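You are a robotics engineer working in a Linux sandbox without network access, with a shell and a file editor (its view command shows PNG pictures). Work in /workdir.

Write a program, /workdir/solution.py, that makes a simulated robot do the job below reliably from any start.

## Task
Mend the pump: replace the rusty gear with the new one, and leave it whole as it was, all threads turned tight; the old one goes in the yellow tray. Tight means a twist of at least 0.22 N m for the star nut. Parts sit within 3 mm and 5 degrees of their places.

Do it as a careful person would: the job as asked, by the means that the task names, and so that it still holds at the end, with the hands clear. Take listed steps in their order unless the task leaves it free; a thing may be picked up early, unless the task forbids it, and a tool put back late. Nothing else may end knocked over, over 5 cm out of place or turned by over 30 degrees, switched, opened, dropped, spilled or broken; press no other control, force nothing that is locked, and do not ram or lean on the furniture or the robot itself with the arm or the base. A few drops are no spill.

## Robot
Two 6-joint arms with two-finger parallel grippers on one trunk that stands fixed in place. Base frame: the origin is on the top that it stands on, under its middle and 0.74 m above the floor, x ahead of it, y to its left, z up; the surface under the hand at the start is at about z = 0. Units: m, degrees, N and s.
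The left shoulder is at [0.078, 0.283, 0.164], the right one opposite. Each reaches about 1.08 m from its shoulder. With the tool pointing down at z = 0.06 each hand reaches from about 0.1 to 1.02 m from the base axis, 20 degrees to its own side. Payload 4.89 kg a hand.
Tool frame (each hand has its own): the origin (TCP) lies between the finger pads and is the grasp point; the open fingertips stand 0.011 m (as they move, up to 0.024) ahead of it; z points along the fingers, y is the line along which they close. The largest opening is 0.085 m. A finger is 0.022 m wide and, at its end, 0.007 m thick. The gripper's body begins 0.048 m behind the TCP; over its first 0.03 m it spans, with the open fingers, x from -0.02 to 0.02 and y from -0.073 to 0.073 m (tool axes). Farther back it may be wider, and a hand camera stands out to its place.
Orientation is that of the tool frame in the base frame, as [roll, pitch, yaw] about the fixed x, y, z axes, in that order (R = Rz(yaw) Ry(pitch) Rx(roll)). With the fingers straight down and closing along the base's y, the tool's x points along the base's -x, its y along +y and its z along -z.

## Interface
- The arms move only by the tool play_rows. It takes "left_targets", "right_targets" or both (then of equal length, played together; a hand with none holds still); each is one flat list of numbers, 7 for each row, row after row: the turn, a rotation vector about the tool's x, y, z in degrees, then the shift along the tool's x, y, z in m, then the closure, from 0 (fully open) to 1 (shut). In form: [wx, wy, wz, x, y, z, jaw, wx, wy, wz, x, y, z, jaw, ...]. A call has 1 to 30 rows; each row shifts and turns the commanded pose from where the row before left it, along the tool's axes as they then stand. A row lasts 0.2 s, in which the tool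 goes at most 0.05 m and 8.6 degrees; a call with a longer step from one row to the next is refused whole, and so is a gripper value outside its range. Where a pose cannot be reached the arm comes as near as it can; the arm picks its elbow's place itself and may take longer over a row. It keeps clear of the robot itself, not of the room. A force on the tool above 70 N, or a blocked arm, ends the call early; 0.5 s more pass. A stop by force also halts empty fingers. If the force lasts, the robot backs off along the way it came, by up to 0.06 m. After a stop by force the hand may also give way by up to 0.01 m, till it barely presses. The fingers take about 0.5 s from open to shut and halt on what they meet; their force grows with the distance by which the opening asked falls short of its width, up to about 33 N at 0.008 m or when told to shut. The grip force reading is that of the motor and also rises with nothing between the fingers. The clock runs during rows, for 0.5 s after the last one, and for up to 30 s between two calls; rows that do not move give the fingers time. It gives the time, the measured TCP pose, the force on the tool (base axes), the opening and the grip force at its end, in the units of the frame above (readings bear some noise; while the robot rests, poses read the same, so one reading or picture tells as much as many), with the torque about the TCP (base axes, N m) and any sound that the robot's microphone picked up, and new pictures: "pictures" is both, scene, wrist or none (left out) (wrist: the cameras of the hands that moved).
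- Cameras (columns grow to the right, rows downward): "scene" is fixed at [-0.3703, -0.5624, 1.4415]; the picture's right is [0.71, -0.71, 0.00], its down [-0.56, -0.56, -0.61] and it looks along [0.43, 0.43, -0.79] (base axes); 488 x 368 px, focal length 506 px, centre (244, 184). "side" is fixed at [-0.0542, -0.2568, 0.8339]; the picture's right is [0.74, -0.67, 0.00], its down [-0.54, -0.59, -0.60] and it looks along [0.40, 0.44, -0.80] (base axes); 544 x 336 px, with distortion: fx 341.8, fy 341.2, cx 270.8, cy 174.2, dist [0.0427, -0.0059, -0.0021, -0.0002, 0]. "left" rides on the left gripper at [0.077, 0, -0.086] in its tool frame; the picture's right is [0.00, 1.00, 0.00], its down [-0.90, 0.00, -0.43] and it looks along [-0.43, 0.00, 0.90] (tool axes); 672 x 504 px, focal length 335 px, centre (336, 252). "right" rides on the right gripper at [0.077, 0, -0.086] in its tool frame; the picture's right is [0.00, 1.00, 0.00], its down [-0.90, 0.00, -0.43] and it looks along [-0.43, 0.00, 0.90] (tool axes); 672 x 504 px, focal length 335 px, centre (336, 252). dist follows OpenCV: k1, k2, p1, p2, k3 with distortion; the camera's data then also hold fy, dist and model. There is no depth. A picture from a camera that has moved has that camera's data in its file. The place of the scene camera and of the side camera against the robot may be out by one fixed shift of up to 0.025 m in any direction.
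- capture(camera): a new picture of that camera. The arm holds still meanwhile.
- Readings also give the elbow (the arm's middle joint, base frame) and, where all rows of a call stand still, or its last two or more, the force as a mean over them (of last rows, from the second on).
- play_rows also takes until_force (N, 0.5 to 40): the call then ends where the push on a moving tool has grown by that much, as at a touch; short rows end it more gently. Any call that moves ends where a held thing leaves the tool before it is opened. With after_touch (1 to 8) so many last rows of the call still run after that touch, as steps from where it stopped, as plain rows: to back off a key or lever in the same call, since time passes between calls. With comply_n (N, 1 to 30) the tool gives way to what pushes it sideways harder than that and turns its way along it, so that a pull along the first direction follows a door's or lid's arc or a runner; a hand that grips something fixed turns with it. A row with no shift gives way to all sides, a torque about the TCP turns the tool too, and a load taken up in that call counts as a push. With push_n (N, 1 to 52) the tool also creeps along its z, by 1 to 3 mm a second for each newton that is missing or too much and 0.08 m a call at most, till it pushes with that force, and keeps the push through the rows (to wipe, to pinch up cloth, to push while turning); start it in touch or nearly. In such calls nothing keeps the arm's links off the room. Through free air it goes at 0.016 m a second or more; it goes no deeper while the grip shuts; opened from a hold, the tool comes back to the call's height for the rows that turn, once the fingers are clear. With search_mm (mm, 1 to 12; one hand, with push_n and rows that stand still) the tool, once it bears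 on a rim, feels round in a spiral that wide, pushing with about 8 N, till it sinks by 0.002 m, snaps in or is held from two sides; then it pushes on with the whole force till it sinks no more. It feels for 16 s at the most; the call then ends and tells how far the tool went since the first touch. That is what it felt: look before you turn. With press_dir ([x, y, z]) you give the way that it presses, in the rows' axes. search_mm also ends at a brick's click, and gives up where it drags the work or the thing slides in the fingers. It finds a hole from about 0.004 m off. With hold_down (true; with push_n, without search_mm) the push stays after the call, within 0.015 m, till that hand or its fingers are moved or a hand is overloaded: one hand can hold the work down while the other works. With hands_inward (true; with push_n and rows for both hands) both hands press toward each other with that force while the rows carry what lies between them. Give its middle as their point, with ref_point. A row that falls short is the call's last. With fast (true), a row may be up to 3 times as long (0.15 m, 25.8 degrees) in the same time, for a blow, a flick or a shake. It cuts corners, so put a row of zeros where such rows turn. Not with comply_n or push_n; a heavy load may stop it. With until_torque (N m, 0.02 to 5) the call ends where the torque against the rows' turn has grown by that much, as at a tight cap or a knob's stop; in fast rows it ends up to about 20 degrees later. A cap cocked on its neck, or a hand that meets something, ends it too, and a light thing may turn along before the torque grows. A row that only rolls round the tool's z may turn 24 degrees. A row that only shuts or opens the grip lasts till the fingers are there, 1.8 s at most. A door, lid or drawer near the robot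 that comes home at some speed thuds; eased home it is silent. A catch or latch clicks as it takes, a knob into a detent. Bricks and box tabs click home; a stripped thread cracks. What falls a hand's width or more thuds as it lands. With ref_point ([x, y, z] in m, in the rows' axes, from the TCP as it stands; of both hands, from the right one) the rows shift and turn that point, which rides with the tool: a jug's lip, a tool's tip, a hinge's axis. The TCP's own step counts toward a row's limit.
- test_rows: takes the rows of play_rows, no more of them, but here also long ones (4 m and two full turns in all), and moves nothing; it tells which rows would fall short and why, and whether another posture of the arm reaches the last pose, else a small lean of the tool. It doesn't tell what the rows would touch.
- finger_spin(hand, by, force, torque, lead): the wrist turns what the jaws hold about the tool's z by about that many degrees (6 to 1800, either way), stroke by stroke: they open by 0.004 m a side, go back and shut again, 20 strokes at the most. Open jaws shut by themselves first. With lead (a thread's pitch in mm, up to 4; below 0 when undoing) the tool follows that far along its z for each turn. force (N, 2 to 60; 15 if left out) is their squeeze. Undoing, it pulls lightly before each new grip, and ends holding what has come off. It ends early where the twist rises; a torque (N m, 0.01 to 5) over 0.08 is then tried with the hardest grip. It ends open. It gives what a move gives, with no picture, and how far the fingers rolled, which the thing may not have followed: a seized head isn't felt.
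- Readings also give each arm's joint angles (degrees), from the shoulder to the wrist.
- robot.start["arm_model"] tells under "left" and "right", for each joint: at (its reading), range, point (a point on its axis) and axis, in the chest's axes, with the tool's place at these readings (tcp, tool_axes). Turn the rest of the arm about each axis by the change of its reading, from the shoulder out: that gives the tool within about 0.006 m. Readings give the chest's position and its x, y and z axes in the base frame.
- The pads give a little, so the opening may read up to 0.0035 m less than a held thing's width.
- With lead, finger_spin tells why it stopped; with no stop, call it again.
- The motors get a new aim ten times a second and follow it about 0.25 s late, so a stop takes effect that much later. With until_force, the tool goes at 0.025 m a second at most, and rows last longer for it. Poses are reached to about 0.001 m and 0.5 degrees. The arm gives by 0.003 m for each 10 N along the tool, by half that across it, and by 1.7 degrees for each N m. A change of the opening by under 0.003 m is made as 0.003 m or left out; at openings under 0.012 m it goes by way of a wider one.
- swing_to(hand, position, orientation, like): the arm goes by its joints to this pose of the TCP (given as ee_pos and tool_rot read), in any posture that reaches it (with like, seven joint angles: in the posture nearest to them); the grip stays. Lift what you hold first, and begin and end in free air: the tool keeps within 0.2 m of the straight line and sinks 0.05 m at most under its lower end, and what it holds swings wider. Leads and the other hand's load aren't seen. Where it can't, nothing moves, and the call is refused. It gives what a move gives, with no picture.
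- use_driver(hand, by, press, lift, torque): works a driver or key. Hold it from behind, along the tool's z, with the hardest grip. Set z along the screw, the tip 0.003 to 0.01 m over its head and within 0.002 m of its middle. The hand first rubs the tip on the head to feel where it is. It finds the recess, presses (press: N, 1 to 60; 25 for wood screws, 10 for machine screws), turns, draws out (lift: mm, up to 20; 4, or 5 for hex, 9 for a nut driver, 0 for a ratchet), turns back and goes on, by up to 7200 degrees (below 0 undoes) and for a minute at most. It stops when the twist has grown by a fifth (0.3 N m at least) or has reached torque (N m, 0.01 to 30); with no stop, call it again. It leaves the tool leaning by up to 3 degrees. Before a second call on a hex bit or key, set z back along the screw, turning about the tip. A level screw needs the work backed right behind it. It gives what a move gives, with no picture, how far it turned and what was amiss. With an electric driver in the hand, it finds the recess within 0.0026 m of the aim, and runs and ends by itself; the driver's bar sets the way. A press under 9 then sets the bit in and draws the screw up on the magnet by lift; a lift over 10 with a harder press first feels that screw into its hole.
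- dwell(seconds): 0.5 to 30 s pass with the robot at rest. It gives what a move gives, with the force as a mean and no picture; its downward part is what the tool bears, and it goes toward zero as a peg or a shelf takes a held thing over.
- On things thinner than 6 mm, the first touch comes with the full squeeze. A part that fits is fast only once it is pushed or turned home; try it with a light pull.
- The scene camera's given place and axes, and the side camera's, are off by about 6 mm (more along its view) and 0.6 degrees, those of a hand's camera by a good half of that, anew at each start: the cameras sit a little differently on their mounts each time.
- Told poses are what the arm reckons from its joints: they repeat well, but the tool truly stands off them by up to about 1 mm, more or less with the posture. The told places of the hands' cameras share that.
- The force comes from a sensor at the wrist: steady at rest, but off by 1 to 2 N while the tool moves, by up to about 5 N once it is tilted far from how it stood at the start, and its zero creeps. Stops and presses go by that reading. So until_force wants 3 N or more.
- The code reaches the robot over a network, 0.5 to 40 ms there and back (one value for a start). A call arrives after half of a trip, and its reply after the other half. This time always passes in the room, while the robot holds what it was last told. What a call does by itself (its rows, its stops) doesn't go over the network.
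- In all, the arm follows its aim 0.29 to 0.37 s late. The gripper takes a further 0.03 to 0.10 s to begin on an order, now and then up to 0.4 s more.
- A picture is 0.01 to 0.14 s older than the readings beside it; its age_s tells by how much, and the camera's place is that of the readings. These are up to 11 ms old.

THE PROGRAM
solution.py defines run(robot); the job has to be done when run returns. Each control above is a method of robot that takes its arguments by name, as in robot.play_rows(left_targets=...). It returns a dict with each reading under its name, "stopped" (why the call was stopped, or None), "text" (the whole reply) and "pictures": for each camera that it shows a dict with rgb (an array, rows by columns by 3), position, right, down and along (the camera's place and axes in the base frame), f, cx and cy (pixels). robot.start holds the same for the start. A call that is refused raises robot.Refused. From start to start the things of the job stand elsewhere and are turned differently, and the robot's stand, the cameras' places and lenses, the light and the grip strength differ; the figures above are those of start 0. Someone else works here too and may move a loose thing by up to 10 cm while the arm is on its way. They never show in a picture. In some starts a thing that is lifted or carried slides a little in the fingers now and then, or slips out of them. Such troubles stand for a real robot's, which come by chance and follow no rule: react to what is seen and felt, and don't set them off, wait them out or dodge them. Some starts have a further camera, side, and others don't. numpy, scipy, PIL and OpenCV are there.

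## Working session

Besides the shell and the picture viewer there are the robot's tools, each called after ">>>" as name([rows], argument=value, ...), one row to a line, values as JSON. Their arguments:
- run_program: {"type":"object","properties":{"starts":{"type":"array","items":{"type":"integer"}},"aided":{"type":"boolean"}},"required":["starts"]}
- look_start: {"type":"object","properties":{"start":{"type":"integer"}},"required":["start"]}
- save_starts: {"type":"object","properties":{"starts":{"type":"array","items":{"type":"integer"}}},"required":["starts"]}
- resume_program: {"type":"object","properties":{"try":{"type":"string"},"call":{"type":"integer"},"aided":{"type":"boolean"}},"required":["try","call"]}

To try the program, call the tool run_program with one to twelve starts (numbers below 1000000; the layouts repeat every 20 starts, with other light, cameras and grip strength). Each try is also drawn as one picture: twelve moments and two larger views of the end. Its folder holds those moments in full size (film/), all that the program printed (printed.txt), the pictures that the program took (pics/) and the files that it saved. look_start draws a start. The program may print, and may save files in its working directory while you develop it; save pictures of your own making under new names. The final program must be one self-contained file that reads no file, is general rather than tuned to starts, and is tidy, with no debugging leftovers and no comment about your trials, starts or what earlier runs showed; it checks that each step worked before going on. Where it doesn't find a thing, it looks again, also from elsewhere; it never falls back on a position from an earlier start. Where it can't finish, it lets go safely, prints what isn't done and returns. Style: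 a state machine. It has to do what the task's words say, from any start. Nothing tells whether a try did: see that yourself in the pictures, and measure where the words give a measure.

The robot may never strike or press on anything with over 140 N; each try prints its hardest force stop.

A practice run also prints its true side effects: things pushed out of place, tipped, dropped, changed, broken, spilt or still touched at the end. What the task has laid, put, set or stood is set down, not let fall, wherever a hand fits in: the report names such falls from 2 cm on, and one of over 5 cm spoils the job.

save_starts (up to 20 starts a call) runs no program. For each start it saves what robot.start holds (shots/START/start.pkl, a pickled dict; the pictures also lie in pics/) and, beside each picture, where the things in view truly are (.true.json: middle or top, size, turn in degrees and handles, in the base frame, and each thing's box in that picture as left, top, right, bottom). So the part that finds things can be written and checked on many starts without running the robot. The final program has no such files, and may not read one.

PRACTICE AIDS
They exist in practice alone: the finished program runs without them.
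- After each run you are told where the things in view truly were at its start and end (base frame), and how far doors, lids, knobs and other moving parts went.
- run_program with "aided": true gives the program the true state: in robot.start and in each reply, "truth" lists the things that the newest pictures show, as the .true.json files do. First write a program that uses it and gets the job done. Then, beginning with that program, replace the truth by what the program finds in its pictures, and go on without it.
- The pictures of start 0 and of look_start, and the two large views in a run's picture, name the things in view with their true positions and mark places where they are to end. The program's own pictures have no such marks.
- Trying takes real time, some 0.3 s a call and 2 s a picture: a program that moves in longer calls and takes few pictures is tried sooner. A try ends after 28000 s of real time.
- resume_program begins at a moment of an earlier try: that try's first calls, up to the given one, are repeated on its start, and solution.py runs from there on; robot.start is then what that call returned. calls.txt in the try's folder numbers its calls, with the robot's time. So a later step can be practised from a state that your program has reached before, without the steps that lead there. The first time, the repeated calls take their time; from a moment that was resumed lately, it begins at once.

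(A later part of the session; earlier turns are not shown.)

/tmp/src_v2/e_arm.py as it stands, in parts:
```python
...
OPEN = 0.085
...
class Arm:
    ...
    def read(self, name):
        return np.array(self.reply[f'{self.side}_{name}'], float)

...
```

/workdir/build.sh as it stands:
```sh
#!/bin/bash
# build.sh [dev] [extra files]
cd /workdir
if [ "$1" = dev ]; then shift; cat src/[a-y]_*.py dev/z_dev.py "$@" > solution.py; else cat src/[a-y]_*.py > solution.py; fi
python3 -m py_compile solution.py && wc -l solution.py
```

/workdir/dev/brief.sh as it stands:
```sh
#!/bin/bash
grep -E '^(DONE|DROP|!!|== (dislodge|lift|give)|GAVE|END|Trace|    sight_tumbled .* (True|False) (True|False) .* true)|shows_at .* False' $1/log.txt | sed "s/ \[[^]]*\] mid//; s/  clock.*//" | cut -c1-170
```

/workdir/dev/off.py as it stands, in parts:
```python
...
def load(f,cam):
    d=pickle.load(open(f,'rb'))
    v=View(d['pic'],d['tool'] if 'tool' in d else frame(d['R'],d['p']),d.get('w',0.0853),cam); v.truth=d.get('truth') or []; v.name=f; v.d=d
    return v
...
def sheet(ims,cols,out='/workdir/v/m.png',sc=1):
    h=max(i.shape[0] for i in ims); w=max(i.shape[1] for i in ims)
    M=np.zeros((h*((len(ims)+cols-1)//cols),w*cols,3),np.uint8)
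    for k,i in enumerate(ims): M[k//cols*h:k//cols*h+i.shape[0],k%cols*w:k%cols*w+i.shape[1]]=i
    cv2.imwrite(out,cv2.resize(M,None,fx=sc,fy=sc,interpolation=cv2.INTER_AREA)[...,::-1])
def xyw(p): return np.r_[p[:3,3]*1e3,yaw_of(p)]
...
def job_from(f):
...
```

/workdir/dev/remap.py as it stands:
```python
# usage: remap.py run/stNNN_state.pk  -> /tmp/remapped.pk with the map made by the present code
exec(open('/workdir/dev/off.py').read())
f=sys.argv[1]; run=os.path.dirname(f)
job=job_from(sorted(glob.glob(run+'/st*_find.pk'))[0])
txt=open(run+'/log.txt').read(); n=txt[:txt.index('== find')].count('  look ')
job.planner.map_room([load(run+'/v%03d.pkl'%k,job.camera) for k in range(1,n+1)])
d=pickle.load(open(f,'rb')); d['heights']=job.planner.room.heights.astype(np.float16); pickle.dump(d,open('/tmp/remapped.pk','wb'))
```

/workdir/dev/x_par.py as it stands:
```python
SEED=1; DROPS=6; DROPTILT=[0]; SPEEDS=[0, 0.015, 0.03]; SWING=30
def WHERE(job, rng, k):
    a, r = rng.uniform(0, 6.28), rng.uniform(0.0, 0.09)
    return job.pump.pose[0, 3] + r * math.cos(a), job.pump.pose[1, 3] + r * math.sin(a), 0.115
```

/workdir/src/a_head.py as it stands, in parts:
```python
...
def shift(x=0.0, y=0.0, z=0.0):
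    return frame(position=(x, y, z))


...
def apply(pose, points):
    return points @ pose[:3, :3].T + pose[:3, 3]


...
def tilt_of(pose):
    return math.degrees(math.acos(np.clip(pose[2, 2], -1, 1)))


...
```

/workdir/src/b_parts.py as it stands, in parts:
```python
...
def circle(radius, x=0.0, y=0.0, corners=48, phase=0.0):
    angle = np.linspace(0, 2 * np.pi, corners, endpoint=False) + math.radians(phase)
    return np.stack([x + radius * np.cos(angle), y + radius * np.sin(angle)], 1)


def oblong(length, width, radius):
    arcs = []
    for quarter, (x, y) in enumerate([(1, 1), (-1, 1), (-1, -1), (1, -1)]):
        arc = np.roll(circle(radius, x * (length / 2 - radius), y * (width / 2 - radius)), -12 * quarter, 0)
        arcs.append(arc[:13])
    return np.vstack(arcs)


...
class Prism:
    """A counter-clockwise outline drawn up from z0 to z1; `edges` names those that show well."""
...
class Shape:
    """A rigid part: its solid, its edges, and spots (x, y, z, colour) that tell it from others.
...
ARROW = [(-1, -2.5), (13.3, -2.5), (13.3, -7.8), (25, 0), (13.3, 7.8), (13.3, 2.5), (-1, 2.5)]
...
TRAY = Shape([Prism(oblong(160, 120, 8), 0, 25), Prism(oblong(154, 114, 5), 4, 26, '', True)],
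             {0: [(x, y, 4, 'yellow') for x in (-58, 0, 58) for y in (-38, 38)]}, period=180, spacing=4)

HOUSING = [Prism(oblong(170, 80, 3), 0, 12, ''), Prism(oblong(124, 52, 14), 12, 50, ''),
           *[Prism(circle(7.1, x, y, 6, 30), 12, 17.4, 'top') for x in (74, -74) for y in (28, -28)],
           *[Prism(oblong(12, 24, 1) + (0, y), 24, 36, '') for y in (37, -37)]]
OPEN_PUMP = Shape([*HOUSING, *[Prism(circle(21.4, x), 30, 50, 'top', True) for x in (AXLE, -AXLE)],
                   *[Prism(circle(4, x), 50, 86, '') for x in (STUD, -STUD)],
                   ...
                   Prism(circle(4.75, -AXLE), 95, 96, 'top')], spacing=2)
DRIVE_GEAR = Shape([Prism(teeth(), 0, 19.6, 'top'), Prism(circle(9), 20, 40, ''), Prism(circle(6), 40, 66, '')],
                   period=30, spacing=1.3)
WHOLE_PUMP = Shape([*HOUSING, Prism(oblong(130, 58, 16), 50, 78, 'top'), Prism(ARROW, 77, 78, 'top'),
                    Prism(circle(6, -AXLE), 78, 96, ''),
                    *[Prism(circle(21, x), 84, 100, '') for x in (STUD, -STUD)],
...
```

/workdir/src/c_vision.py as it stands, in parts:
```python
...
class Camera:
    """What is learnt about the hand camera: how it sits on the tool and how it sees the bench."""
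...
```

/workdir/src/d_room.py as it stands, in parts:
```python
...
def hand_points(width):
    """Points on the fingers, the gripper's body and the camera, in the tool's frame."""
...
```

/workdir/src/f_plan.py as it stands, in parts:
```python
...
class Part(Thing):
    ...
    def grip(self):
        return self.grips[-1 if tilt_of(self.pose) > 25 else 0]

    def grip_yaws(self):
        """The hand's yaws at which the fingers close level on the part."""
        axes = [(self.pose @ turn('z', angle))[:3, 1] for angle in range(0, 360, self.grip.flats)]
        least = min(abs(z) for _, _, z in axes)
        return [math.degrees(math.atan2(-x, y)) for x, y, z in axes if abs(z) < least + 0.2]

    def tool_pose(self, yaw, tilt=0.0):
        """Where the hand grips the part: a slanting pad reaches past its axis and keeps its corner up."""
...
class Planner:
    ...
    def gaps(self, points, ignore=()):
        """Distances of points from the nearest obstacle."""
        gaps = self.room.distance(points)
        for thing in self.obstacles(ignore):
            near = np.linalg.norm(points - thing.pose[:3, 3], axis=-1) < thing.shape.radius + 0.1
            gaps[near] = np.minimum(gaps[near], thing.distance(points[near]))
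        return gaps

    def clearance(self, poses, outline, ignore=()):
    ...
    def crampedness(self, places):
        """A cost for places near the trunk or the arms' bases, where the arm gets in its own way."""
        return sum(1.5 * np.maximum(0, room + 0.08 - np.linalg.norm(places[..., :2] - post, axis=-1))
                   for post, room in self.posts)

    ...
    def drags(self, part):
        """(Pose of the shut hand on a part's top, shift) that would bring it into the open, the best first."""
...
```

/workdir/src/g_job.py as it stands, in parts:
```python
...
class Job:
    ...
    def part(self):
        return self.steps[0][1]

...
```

>>> resume_program(try="034_start54", call=257, aided=true)

```text
start 54: the program ran to its end; ended at 1309 s after 363 calls; force stops 0; side effects: none; picture: runs/035_start54/film.png
truly, at the start (base frame, m): drive gear middle [0.245, 0.118, 0.063], turned -90.0 degrees; new gear middle [0.093, -0.044, 0.02], turned 167.0 degrees; bearing plate middle [0.245, 0.1, 0.055], turned -90.0 degrees; pump cover middle [0.245, 0.1, 0.069], turned -90.0 degrees; star nut middle [0.245, 0.151, 0.089], turned -90.0 degrees; star nut middle [0.245, 0.049, 0.089], turned -90.0 degrees; yellow tray top [0.283, -0.158, 0.004], turned 76.0 degrees; repair tool box lid middle [0.589, -0.33, 0.167], turned to -0.0 degrees (shut 0.0, open 105.0); leaflet middle [0.483, 0.118, 0.133], turned -89.0 degrees; worn parts tray middle [0.283, -0.158, 0.013], turned 76.0 degrees; repair tool box middle [0.59, -0.33, 0.062], turned -90.0 degrees
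truly, at the end (base frame, m): drive gear middle [0.245, 0.118, 0.063], turned -90.0 degrees; new gear middle [0.245, 0.082, 0.05], turned 135.0 degrees; bearing plate middle [0.29, 0.264, 0.005], turned -45.0 degrees; pump cover middle [0.107, 0.115, 0.009], turned -92.0 degrees; star nut middle [0.32, -0.02, 0.011], turned 150.0 degrees; star nut middle [0.204, -0.04, 0.011], turned 43.0 degrees; rusty gear middle [0.282, -0.158, 0.024], turned -76.0 degrees; yellow tray top [0.283, -0.158, 0.004], turned 76.0 degrees; leaflet middle [0.483, 0.118, 0.133], turned -89.0 degrees; worn parts tray middle [0.283, -0.158, 0.013], turned 76.0 degrees
truly, parts that move: repair tool box lid turns from 0 (shut) to 105 (open) degrees: -0 at the start, -0 to -0 on the way, -0 at the end
drop: the bearing plate slipped out of the fingers
reach: the fingers cannot get at the bearing plate
reach: the fingers cannot get at the bearing plate
reach: the fingers cannot get at the bearing plate
reach: the fingers cannot get at the bearing plate
drop: the bearing plate slipped out of the fingers
reach: the fingers cannot get at the bearing plate
reach: the fingers cannot get at the bearing plate
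drop: the bearing plate slipped out of the fingers
reach: the fingers cannot get at the bearing plate
drop: the bearing plate slipped out of the fingers
drop: the bearing plate slipped out of the fingers
reach: the fingers cannot get at the bearing plate
reach: the fingers cannot get at the bearing plate
drop: the bearing plate slipped out of the fingers
reach: the fingers cannot get at the bearing plate
reach: the fingers cannot get at the bearing plate
```

```bash
cd /workdir && dev/brief.sh runs/035_start54; grep -A8 "== dislodge" runs/035_start54/log.txt | grep "push_n" | cut -c1-260
```

```text
DONE after setbacks 0 held [   0.3    0.   -20.3 -180.     0.1]
DROP 1 0.115 0.0
    sight_tumbled bearing plate True True [167.1  87.1  14.3] true [0.168, 0.087, 0.014] -98.0 20
!!  Setback the fingers cannot get at the bearing plate [158.9  93.  199.6 126.8 179.8]
    sight_tumbled bearing plate True True [167.2  87.   14.7] true [0.168, 0.087, 0.014] -98.0 20
== dislodge ('fit', 'bearing plate')
    sight_tumbled bearing plate True False [170.2  27.3   4.4] true [0.171, 0.028, 0.005] -93.0 0
!!  Setback the fingers cannot get at the bearing plate [165.6  87.5 200.  179.8 179.8]
    sight_tumbled bearing plate True False [170.2  27.5   4.3] true [0.171, 0.028, 0.005] -93.0 0
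== dislodge ('fit', 'bearing plate')
    sight_tumbled bearing plate True False [170.8  75.    4.2] true [0.171, 0.075, 0.005] -93.0 0
!!  Setback the fingers cannot get at the bearing plate [ 170.6   27.4  199.5 -126.8  179.8]
    sight_tumbled bearing plate True False [170.8  74.8   4. ] true [0.171, 0.075, 0.005] -93.0 0
== dislodge ('fit', 'bearing plate')
    sight_tumbled bearing plate True False [171.1  98.6   4.1] true [0.172, 0.099, 0.005] -93.0 0
!!  Setback the fingers cannot get at the bearing plate [170.7  75.3 199.9 -90.2 179.7]
    sight_tumbled bearing plate True False [171.   98.5   4. ] true [0.172, 0.099, 0.005] -93.0 0
== dislodge ('fit', 'bearing plate')
    sight_tumbled bearing plate True False [172.  221.9   3.8] true [0.173, 0.222, 0.005] -93.0 0
== lift ('fit', 'bearing plate')
DONE after setbacks 5 held [  0.    0.1 -19.9 180.    0.1]
DROP 2 0.115 0.0
    sight_tumbled bearing plate True True [178.4 136.2  14.6] true [0.179, 0.137, 0.014] -107.0 10
!!  Setback the fingers cannot get at the bearing plate [178.1 133.8 200.  179.9 179.8]
    sight_tumbled bearing plate True True [178.4 136.4  14.4] true [0.179, 0.137, 0.014] -107.0 10
== dislodge ('fit', 'bearing plate')
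    sight_tumbled bearing plate True True [178.6 160.5  13.9] true [0.179, 0.161, 0.014] -108.0 18
!!  Setback the fingers cannot get at the bearing plate [179.6 136.5 199.8   0.  180. ]
    sight_tumbled bearing plate True True [178.5 160.5  13.6] true [0.179, 0.161, 0.014] -108.0 18
== dislodge ('fit', 'bearing plate')
    sight_tumbled bearing plate True False [174.8 220.7   4.1] true [0.175, 0.221, 0.005] -99.0 0
== lift ('fit', 'bearing plate')
DONE after setbacks 3 held [ -0.2   0.1 -19.7 180.    0.1]
DROP 3 0.115 0.03
    sight_tumbled bearing plate True False [329.3  79.3   4. ] true [0.33, 0.08, 0.005] -73.0 0
!!  Setback the fingers cannot get at the bearing plate [296.2 137.9 199.4 -90.1 179.9]
    sight_tumbled bearing plate True False [329.1  79.6   4. ] true [0.33, 0.08, 0.005] -73.0 0
== dislodge ('fit', 'bearing plate')
    sight_tumbled bearing plate True False [330.3 204.1   4.1] true [0.331, 0.204, 0.005] -73.0 0
== lift ('fit', 'bearing plate')
== lift ('fit', 'bearing plate')
DONE after setbacks 2.5 held [   0.     0.   -19.8 -179.9    0.1]
    sight_tumbled bearing plate True False [290.3 265.3   4. ] true [0.291, 0.266, 0.005] -46.0 0
== lift ('fit', 'bearing plate')
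DONE after setbacks 1 held [  0.2   0.  -19.8 179.8   0.1]
DROP 5 0.115 0.0
    sight_tumbled bearing plate True True [302.5 142.3  19.7] true [0.303, 0.143, 0.02] -72.0 34
!!  Setback the fingers cannot get at the bearing plate [ 251.3  122.3  199.8 -180.   179.8]
    sight_tumbled bearing plate True True [302.2 142.2  19.8] true [0.303, 0.143, 0.02] -72.0 34
== dislodge ('fit', 'bearing plate')
    sight_tumbled bearing plate True False [335.5 166.6   4.1] true [0.336, 0.167, 0.005] -83.0 0
!!  Setback the fingers cannot get at the bearing plate [299.3 141.7 199.8 126.7 179.8]
    sight_tumbled bearing plate True False [335.4 166.5   4.3] true [0.336, 0.167, 0.005] -83.0 0
== dislodge ('fit', 'bearing plate')
    sight_tumbled bearing plate True False [307.6 234.5   3.8] true [0.308, 0.235, 0.005] -83.0 0
== lift ('fit', 'bearing plate')
DONE after setbacks 3 held [  0.3   0.1 -20.1 180.    0.2]
DROP 6 0.115 0.03
    sight_tumbled bearing plate True False [335.  121.3   4. ] true [0.336, 0.121, 0.005] -88.0 0
!!  Setback the fingers cannot get at the bearing plate [325.5  58.6 199.4  90.  179.9]
    sight_tumbled bearing plate True False [335.1 121.3   4. ] true [0.336, 0.121, 0.005] -88.0 0
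== dislodge ('fit', 'bearing plate')
    sight_tumbled bearing plate True False [326.8 100.2   4. ] true [0.328, 0.1, 0.005] -88.0 0
!!  Setback the fingers cannot get at the bearing plate [ 335.   121.4  199.7 -179.9  179.9]
    sight_tumbled bearing plate True False [327.1 100.3   4.1] true [0.328, 0.1, 0.005] -88.0 0
== dislodge ('fit', 'bearing plate')
    sight_tumbled bearing plate True False [328.  197.1   4.1] true [0.329, 0.197, 0.005] -88.0 0
== lift ('fit', 'bearing plate')
DONE after setbacks 3 held [   0.1    0.1  -19.7 -179.9    0.1]
END real 2043 cpu 324 clock 1309
    play 26 {'until_force': 25, 'push_n': 12, 'press_dir': [1.2246467991473532e-16, -0.0, 1.0]} [167.7  14.4  33.   90.1   0.6] e [0. 0. 0.] F [-0.8  7.  12.4] Mz 0.04 w 0.0  
    play 17 {'until_force': 25, 'push_n': 12, 'press_dir': [1.2246467991473532e-16, -0.0, 1.0]} [170.8  76.2  33.4  -0.    0.2] e [0. 0. 0.] F [ 0.9 -6.  14.9] Mz 0.03 w 0.0  
    play 9 {'until_force': 25, 'push_n': 12, 'press_dir': [1.2246467991473532e-16, -0.0, 1.0]} [171.4  99.2  33.2   0.1   0.1] e [0. 0. 0.] F [ 0.3 -6.2 12. ] Mz 0.04 w 0.0  
    play 42 {'until_force': 25, 'push_n': 12, 'press_dir': [1.2246467991473532e-16, -0.0, 1.0]} [172.1 223.9  33.1   0.1   0.4] e [0. 0. 0.] F [ 1.1 -5.2  9.9] Mz 0.03 w 0.0  
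    play 9 {'until_force': 25, 'push_n': 12, 'press_dir': [1.2246467991473532e-16, -0.0, 1.0]} [177.2 161.8  45.5 135.    0.2] e [0. 0. 0.] F [-4.6 -4.1 14.7] Mz -0.02 w 0.0  
    play 26 {'until_force': 25, 'push_n': 12, 'press_dir': [1.2246467991473532e-16, -0.0, 1.0]} [179.5 233.6  33.2 135.2   0.4] e [0. 0. 0.] F [-0.4 -6.4 12.9] Mz 0.00 w 0.0  
    play 42 {'until_force': 25, 'push_n': 12, 'press_dir': [1.2246467991473532e-16, -0.0, 1.0]} [330.  204.6  33.3  -0.1   0.3] e [0. 0. 0.] F [ 0.2 -6.1 12.4] Mz 0.01 w 0.0  
    play 17 {'until_force': 25, 'push_n': 12, 'press_dir': [1.2246467991473532e-16, -0.0, 1.0]} [337.1 177.7  33.3  90.1   0.1] e [0. 0. 0.] F [-5.2 -3.8 13.5] Mz -0.02 w 0.0  
    play 26 {'until_force': 25, 'push_n': 12, 'press_dir': [1.2246467991473532e-16, -0.0, 1.0]} [307.9 235.3  33.2  45.1   0.3] e [0. 0. 0.] F [ 2.1 -6.5 14.1] Mz 0.06 w 0.0  
    play 9 {'until_force': 25, 'push_n': 12, 'press_dir': [1.2246467991473532e-16, -0.0, 1.0]} [327.3 100.   33.2  90.1   0.6] e [0. 0. 0.] F [ 2.7  5.  10.2] Mz 0.01 w 0.0  
    play 34 {'until_force': 25, 'push_n': 12, 'press_dir': [1.2246467991473532e-16, -0.0, 1.0]} [328.4 197.8  33.4  -0.    0.4] e [0. 0. 0.] F [ 0.9 -6.5 13.3] Mz 0.05 w 0.0  
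```

```bash
cd /workdir && cat dev/t22.py; ls runs/035_start54/*dislodge*; grep -n "out of reach" runs/035_start54/log.txt | awk '{print $2,$3,$4,$5,$6,$7,$8,$9,$10,$11,$12}' | sort | uniq -c | sort -rn | head -20
```

```text
from off import *
for f in sorted(glob.glob(sys.argv[1]+'/st*_dislodge.pk'))[:12]:
    job=job_from(f); part=[p for p in job.parts if sys.argv[2] in p.name][0]; job.steps=[('fit',part)]
    n=[0]
    def go(goal,opening=None,then=()):
        n[0]+=1
        if n[0]<3: print('   ',xyw(then[0]@DOWN).round(),'->',xyw(then[1]@DOWN).round())
        return False
    job.planner.go=go
    t=time.time(); print(f[-18:],xyw(part.pose).round(),tilt_of(part.pose)); job.dislodge(); print(time.time()-t)
runs/035_start54/st019_dislodge.pk
runs/035_start54/st039_dislodge.pk
runs/035_start54/st059_dislodge.pk
runs/035_start54/st079_dislodge.pk
runs/035_start54/st119_dislodge.pk
runs/035_start54/st139_dislodge.pk
runs/035_start54/st178_dislodge.pk
runs/035_start54/st256_dislodge.pk
runs/035_start54/st276_dislodge.pk
runs/035_start54/st315_dislodge.pk
runs/035_start54/st335_dislodge.pk
```

```bash
cd /workdir && cat > dev/t27.py <<'E'
exec(open('/workdir/dev/off.py').read())
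for f in sorted(glob.glob(sys.argv[1]+'/st*_dislodge.pk'))[:12]:
    job=job_from(f); part=[p for p in job.parts if sys.argv[2] in p.name][0]; self=job.planner
    body, hand = apply(part.pose, part.shape.skin), hand_points(min(OPEN, part.grip.width + 0.024))
    top, sole = np.r_[body[:, :2].mean(0), body[:, 2].max()], body * (1, 1, 0) + (0, 0, body[:, 2].min() + 0.006)
    shifts = []
    for direction in circle(1.0, corners=16):
        offsets = np.outer(np.arange(0.005, 0.151, 0.005), np.r_[direction, 0])
        scrapes = np.cumsum((self.gaps(sole + offsets[:, None], [part]) < 0.001).sum(1))
        for offset, scraped in zip(offsets[4::5], scrapes[4::5]):
            room = max(self.clearance([shift(*offset) @ part.tool_pose(yaw)], hand, [part]) for yaw in part.grip_yaws())
            shifts.append((0.002 * scraped - 3 * min(room, 0.015) + 0.05 * np.linalg.norm(offset) + 0.3 * self.crampedness(top + offset), *offset[:2], scraped/1e3, room, self.crampedness(top + offset)))
    print(f[-18:],xyw(part.pose).round(),tilt_of(part.pose)); print((np.array(sorted(shifts)[:3])*1e3).round())
    print(' best graspable', (np.array([s for s in sorted(shifts) if s[4]>0.004][:1])*1e3).round())
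    tool,drag=next(self.drags(part)); print('   chosen',drag[:2,3]*1e3)
E
python3 dev/t27.py runs/035_start54 plate
```

```text
/st019_dislodge.pk [165.  87.  10. -98.] 20.82237784094938
[[ 61.  -0. -75.  26.   3.  49.]
 [ 87.  -0. -25.  22. -11.  33.]
 [ 95.  -0. -50.  24. -11.  43.]]
 best graspable [[ 171.   -0. -150.   84.    5.   32.]]
   chosen [ -0. -75.]
/st039_dislodge.pk [170.  27.  -1. -93.] 0.026486532478837012
[[ 43.   0.  50.   2. -10.  19.]
 [ 45.   0.  25.   2. -10.  33.]
 [ 47.  -0. -25.  22.   4.  45.]]
 best graspable [[  47.  -48. -115.   32.   30.   74.]]
   chosen [ 0. 50.]
/st059_dislodge.pk [171.  75.  -1. -93.] 0.016760403957989868
[[ 32.   0.  25.   0. -10.   3.]
 [ 40.  -0. -25.   0. -10.  33.]
 [ 52.  -0. -50.   8.  -7.  41.]]
 best graspable [[ 55.  -0. -75.  28.   6.  44.]]
   chosen [ 0. 25.]
/st079_dislodge.pk [171.  99.  -1. -93.] 0.018677444079621332
[[ 28.   0. 125.  12.  25. 141.]
 [ 37.  -0. -25.   0. -10.  21.]
 [ 39.   0. 150.  12.  37. 174.]]
 best graspable [[ 28.   0. 125.  12.  25. 141.]]
   chosen [  0. 125.]
/st119_dislodge.pk [ 179.  137.   10. -107.] 10.103714235212546
[[188.   0.  25.  70. -10.  53.]
 [208. -10.  23.  80. -10.  56.]
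 [239.  10.  23.  91. -14.  45.]]
 best graspable [[252.   0. 100. 123.  24. 152.]]
   chosen [ 0. 25.]
/st139_dislodge.pk [ 180.  160.    9. -108.] 18.74444363903099
[[ 96.   0.  75.  46.  22. 151.]
 [107.   0. 100.  46.  47. 182.]
 [117.   0. 125.  46.  33. 211.]]
 best graspable [[ 96.   0.  75.  46.  22. 151.]]
   chosen [ 0. 75.]
/st178_dislodge.pk [329.  80.  -1. -73.] 0.019786360497139954
[[ 29.   0. 125.   0.  -8.   0.]
 [ 30.   0. 150.   0.  -8.   0.]
 [ 31.   0.  25.   0. -10.   0.]]
 best graspable [[793. -29. -69. 404.   6.   0.]]
   chosen [  0. 125.]
/st256_dislodge.pk [300. 141.  16. -72.] 33.948227022602396
[[ 99.  35.  35.  34. -10.   0.]
 [107.  23.  10.  32. -14.   0.]
 [109.  25.   0.  33. -14.   0.]]
 best graspable [[173.   0. 100. 102.  28.  29.]]
   chosen [35.36 35.36]
/st276_dislodge.pk [335. 166.  -1. -83.] 0.021537623334821954
[[-27. -29.  69.   2.  13.  18.]
 [-20. -19.  46.   0.   8.   0.]
 [-17. -38.  92.   4.  23.  50.]]
 best graspable [[-27. -29.  69.   2.  13.  18.]]
   chosen [-28.7   69.29]
/st315_dislodge.pk [335. 121.  -1. -88.] 0.02485574707521813
[[ 31. -10. -23.   0. -10.   0.]
 [ 31. -18. -18.   0. -10.   0.]
 [ 31. -18.  18.   0. -10.   0.]]
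 best graspable [[211. -38.  92. 124.  16.   9.]]
   chosen [ -9.57 -23.1 ]
/st335_dislodge.pk [327. 100.  -1. -88.] 0.030098874969930547
[[ -2.   0. 100.   0.   2.   0.]
 [ -1.   0. 125.   0.   2.   0.]
 [ 31.  -0. -25.   0. -10.   0.]]
 best graspable [[1029.  -48.  115.  525.   12.   31.]]
   chosen [  0. 100.]
```

```bash
cd /workdir && python3 - <<'E'
p='src/f_plan.py'; s=open(p).read()
s=s.replace('''                shifts.append((0.002 * scraped - 3 * min(room, 0.015) + 0.05 * np.linalg.norm(offset)
                               + 0.3 * self.crampedness(top + offset), *offset))''','''                shifts.append((0.002 * scraped + 0.07 * (room < 0.001) - 3 * min(room, 0.015)
                               + 0.05 * np.linalg.norm(offset) + 0.3 * self.crampedness(top + offset), *offset))''')
open(p,'w').write(s)
E
python3 dev/remap.py runs/034_start63/st337_fit.pk && python3 dev/mkresume.py /tmp/remapped.pk && sed -i 's/SEED=1; DROPS=6/SEED=3; DROPS=6/' dev/x_par.py && ./build.sh dev dev/x_resume.py dev/x_par.py dev/x_drop.py; grep "== fit" runs/034_start63/log.txt
```

```text
337 fit
1863 solution.py
== fit ('fit', 'new gear')  clock 379 real 630 cpu 42 call 299
== fit ('fit', 'bearing plate')  clock 405 real 670 cpu 44 call 318
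== fit ('fit', 'cover')  clock 428 real 708 cpu 46 call 337
```

>>> resume_program(try="034_start63", call=337, aided=true)

```text
start 63: the program ran to its end; ended at 1292 s after 311 calls; force stops 0; side effects: none; picture: runs/036_start63/film.png
truly, at the start (base frame, m): drive gear middle [0.195, 0.168, 0.063], turned -90.0 degrees; new gear middle [0.059, 0.118, 0.02], turned -6.0 degrees; bearing plate middle [0.195, 0.15, 0.055], turned -90.0 degrees; pump cover middle [0.195, 0.15, 0.069], turned -90.0 degrees; star nut middle [0.195, 0.201, 0.089], turned -90.0 degrees; star nut middle [0.195, 0.099, 0.089], turned -90.0 degrees; yellow tray top [0.215, -0.21, 0.004], turned -90.0 degrees; repair tool box lid middle [0.539, -0.28, 0.167], turned to -0.0 degrees (shut 0.0, open 105.0); repair tool box middle [0.54, -0.28, 0.062], turned -90.0 degrees; worn parts tray middle [0.215, -0.21, 0.013], turned -90.0 degrees
truly, at the end (base frame, m): drive gear middle [0.195, 0.168, 0.063], turned -90.0 degrees; new gear middle [0.195, 0.132, 0.05], turned -45.0 degrees; bearing plate middle [0.195, 0.151, 0.055], turned -90.0 degrees; pump cover middle [0.298, 0.124, 0.028], turned -80.0 degrees; star nut middle [0.195, -0.076, 0.011], turned -30.0 degrees; star nut middle [0.195, 0.001, 0.011], turned 150.0 degrees; rusty gear middle [0.213, -0.211, 0.024], turned -75.0 degrees; yellow tray top [0.215, -0.21, 0.004], turned -90.0 degrees; repair tool box lid middle [0.539, -0.28, 0.167], turned to -0.0 degrees (shut 0.0, open 105.0); repair tool box middle [0.54, -0.28, 0.062], turned -90.0 degrees
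truly, parts that move: repair tool box lid turns from 0 (shut) to 105 (open) degrees: -0 at the start, -0 to -0 on the way, -0 at the end
drop: the cover slipped out of the fingers
find: the cover is not to be found
find: the cover is not to be found
find: the cover is not to be found
find: the cover is not to be found
find: the cover is not to be found
find: the cover is not to be found
find: the cover is not to be found
```

```bash
cd /workdir && grep -E "look|tumbled" runs/036_start63/log.txt | head -24 | cut -c1-230; python3 - <<'E'
exec(open('/workdir/dev/off.py').read())
cam=Camera()
vs=[load('runs/036_start63/v%03d.pkl'%k,cam) for k in range(1,7)]
sheet([v.rgb for v in vs],3,sc=0.8)
print([t for t in vs[0].truth if 'cover' in t['name']])
E
```

```text
  look 1 [213.4 161.4 170.1  90.    0.3] w 84.7
  look 2 [ 213.3  161.3  199.9 -179.9    0.2] w 84.7
    tumbled 3s 
    sight_tumbled cover False True [ 213.2  161.7   -0.2 -114.3    0. ] mid [213.2 161.7   8.8] true [0.298, 0.124, 0.028] -80.0 132
  look 3 [213.3 161.3 200.7   0.1   0.1] w 84.7
    tumbled 2s 
    sight_tumbled cover False True [ 213.2  161.7   -0.2 -114.3    0. ] mid [213.2 161.7   8.8] true [0.298, 0.124, 0.028] -80.0 132
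  look 4 [213.3 161.3 270.2  89.8   0.3] w 84.7
    tumbled 2s 
    sight_tumbled cover False True [ 213.2  161.7   -0.2 -114.3    0. ] mid [213.2 161.7   8.8] true [0.298, 0.124, 0.028] -80.0 132
  look 5 [213.4 161.1 249.8 -89.8   0.1] w 84.7
    tumbled 3s 
    sight_tumbled cover False True [ 213.2  161.7   -0.2 -114.3    0. ] mid [213.2 161.7   8.8] true [0.298, 0.124, 0.028] -80.0 132
  look 6 [440.1 -30.  410.3  90.   15.1] w 84.7
    tumbled 3s 
    sight_tumbled cover False True [ 213.2  161.7   -0.2 -114.3    0. ] mid [213.2 161.7   8.8] true [0.298, 0.124, 0.028] -80.0 132
  look 7 [ 240.4 -100.6  409.9   90.2   19.7] w 84.7
    tumbled 3s 
    sight_tumbled cover False True [ 213.2  161.7   -0.2 -114.3    0. ] mid [213.2 161.7   8.8] true [0.298, 0.124, 0.028] -80.0 132
  look 8 [199.8 140.1 409.5  89.9   5.2] w 84.7
    tumbled 6s 0.13 [ 459.  270.   36. -178.   31.] | 0.12 [531. -25.  16. 152.  21.] | 0.12 [502. 101.  35. 152.  19.] | 0.12 [ 477.  117.   42. -144.   31.]
    sight_tumbled cover False True [ 213.2  161.7   -0.2 -114.3    0. ] mid [213.2 161.7   8.8] true [0.298, 0.124, 0.028] -80.0 132
  look 9 [420.1 139.1 409.3  90.1   0.2] w 84.7
    tumbled 3s 
[{'name': 'pump cover', 'centre': [0.298, 0.124, 0.028], 'size': [0.13, 0.058, 0.018], 'yaw': -80.0, 'tilt': 132, 'foot_top_z': [0.0, 0.055]}]
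```

View /workdir/v/m.png

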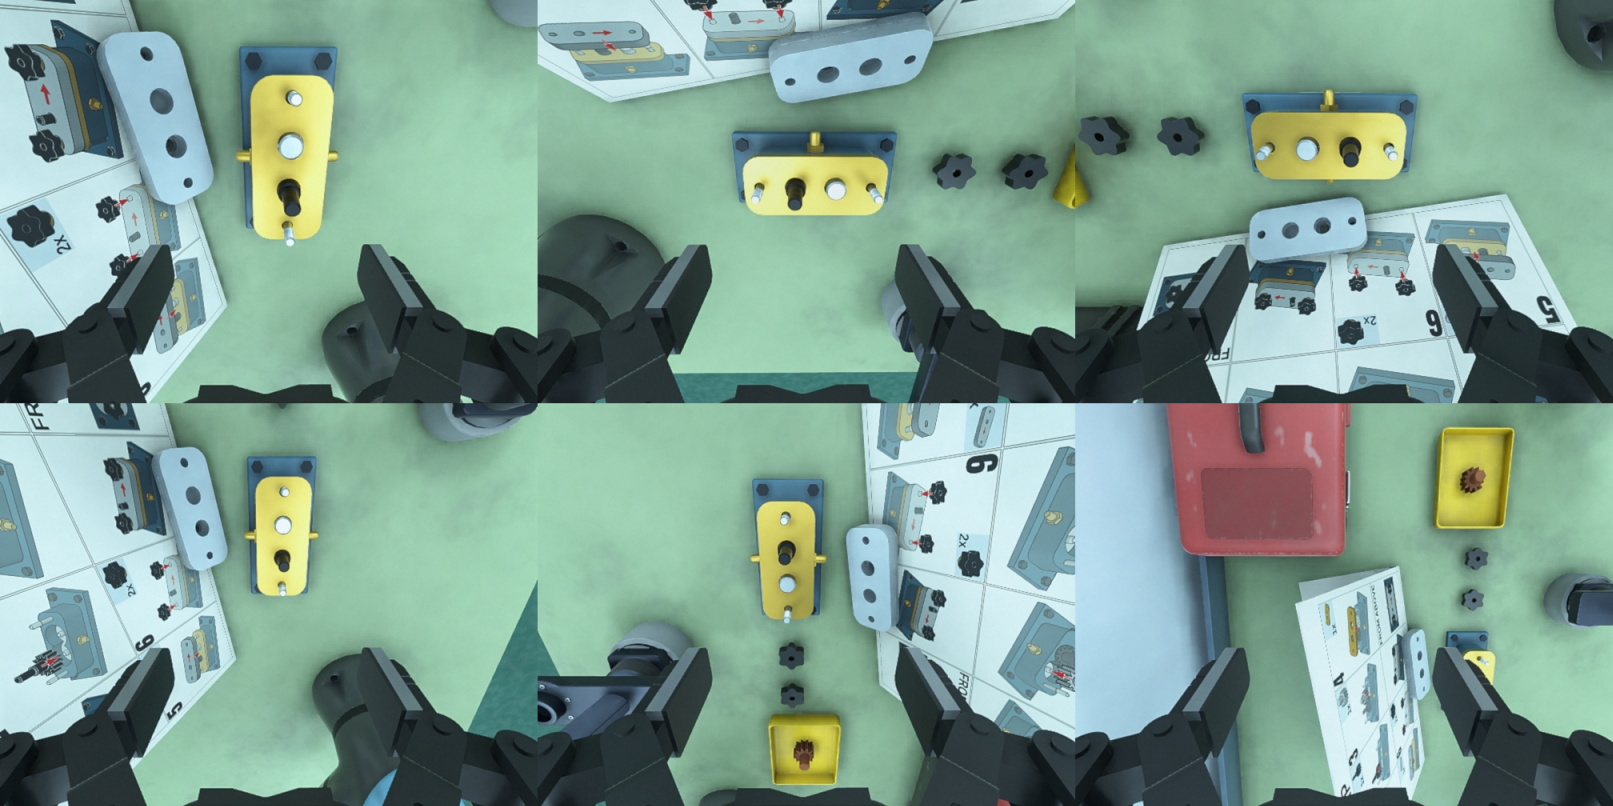

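```bash
cd /workdir && for d in runs/0{0,1,3}*; do [ -f $d/log.txt ] || continue; grep -q "DROP" $d/log.txt && continue; awk -v d=$d '/^== /{st=$0} /^!!  Slipped/{print d, substr(st,1,50), $0}' $d/log.txt; done | cut -c1-150; ./build.sh; python3 -m pyflakes solution.py 2>&1 | head; awk 'length>120{print FILENAME": "FNR}' solution.py; python3 - <<'E'
import ast,re,collections
s=open('/workdir/solution.py').read(); t=ast.parse(s)
names=set()
for n in ast.walk(t):
    if isinstance(n,(ast.FunctionDef,ast.ClassDef)): names.add(n.name)
    elif isinstance(n,ast.Name) and isinstance(n.ctx,ast.Store): names.add(n.id)
    elif isinstance(n,ast.Attribute) and isinstance(n.ctx,ast.Store): names.add(n.attr)
    elif isinstance(n,ast.arg): names.add(n.arg)
c=collections.Counter(re.findall(r'\w+',s))
print([n for n in names if c[n]<2])
E
```

```text
runs/014_start3 == lift ('take off', 'bearing plate')  clock 336 r !!  Slipped  [194.9 149.8 121.9  90.1 179.9]
runs/016_start19 == fit ('fit', 'bearing plate')  clock 415 real 70 !!  Slipped  [244.7 100.  111.5 -90.3 179.9]
runs/016_start9 == park ('take off', 'bearing plate')  clock 327 r !!  Slipped  [215.9 107.9 138.1 179.9 179.9]
runs/019_start26 == lift ('take off', 'bearing plate')  clock 326 r !!  Slipped  [294.2 100.5  95.9 179.9 179.9]
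runs/019_start26 == recover ('fit', 'new gear')  clock 394 real 693 !!  Slipped  [390.9 116.4  89.7 178.8 159.9]
runs/030_start33 == offer_nut ('fit', 'front star nut')  clock 487  !!  Slipped  [200.2 -34.4 140.6 -90.1 179.9]
runs/030_start36 == park ('take off', 'cover')  clock 304 real 470  !!  Slipped  [346.3 -59.8  38.8 -90.  179.9]
runs/030_start47 == offer_nut ('fit', 'rear star nut')  clock 660 r !!  Slipped  [185.7 -43.8 150.1 124.1 179.5]
runs/034_start54 == park ('take off', 'front star nut')  clock 175  !!  Slipped  [200.7 -32.7 149.1  94.5 179.8]
1732 solution.py
python3.13: No module named pyflakes
['OPEN_PUMP']
```

```bash
cd /workdir && python3 - <<'E'
p='src/b_parts.py'; s=open(p).read()
a=s.index('OPEN_PUMP = '); b=s.index('DRIVE_GEAR = ')
s=s[:a]+s[b:]
old=s[s.index('HOUSING = ['):s.index('DRIVE_GEAR = ')]
s=s.replace(old,'')
s=s.replace('''WHOLE_PUMP = Shape([*HOUSING, Prism(oblong(130, 58, 16), 50, 78, 'top'), Prism(ARROW, 77, 78, 'top'),
''','''WHOLE_PUMP = Shape([Prism(oblong(170, 80, 3), 0, 12, ''), Prism(oblong(124, 52, 14), 12, 50, ''),
                    *[Prism(circle(7.1, x, y, 6, 30), 12, 17.4, 'top') for x in (74, -74) for y in (28, -28)],
                    *[Prism(oblong(12, 24, 1) + (0, y), 24, 36, '') for y in (37, -37)],
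                    Prism(oblong(130, 58, 16), 50, 78, 'top'), Prism(ARROW, 77, 78, 'top'),
''')
s=s.replace("period=180, spacing=4)\n\nDRIVE","period=180, spacing=4)\nDRIVE")
open(p,'w').write(s)
E
tail -22 src/b_parts.py; ./build.sh dev; rm -rf /tmp/src_v3; cp -r src /tmp/src_v3
```

```text
              {0: [(0, 0, 10, 'yellow')] + [(x, y, 10, 'yellow') for x in (-48, 0, 48) for y in (-19, 19)]},
              LEANING[::2], period=180)
COVER = Shape([Prism(oblong(130, 58, 16), 0, 18), Prism(ARROW, 17, 18, 'top')]
              + [Prism(circle(r, x), -1, 18, 'top', True) for r, x in ((4.9, STUD), (4.9, -STUD), (6.9, -AXLE))],
              {0: [(15, 0, 18, 'red'), (6, 0, 18, 'red')]
               + [(x, y, 18, 'grey') for x in (-26, 0, 26) for y in (-19, 19)]}, LEANING)
NEW_GEAR, OLD_GEAR = gear_shape('grey'), gear_shape('rust')
TRAY = Shape([Prism(oblong(160, 120, 8), 0, 25), Prism(oblong(154, 114, 5), 4, 26, '', True)],
             {0: [(x, y, 4, 'yellow') for x in (-58, 0, 58) for y in (-38, 38)]}, period=180, spacing=4)
DRIVE_GEAR = Shape([Prism(teeth(), 0, 19.6, 'top'), Prism(circle(9), 20, 40, ''), Prism(circle(6), 40, 66, '')],
                   period=30, spacing=1.3)
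WHOLE_PUMP = Shape([Prism(oblong(170, 80, 3), 0, 12, ''), Prism(oblong(124, 52, 14), 12, 50, ''),
                    *[Prism(circle(7.1, x, y, 6, 30), 12, 17.4, 'top') for x in (74, -74) for y in (28, -28)],
                    *[Prism(oblong(12, 24, 1) + (0, y), 24, 36, '') for y in (37, -37)],
                    Prism(oblong(130, 58, 16), 50, 78, 'top'), Prism(ARROW, 77, 78, 'top'),
                    Prism(circle(6, -AXLE), 78, 96, ''),
                    *[Prism(circle(21, x), 84, 100, '') for x in (STUD, -STUD)],
                    *[Prism(circle(4.45, x), 90, 100, 'top', True) for x in (STUD, -STUD)]],
                   {0: [(15, 0, 78, 'red'), (6, 0, 78, 'red')]
                    + [(x, y, 78, 'grey') for x in (-12, 12) for y in (-20, 20)]
                    + [(x, y, 100, 'dark') for x in (STUD, -STUD) for y in (-11, 11)]}, spacing=2)

1801 solution.py
```

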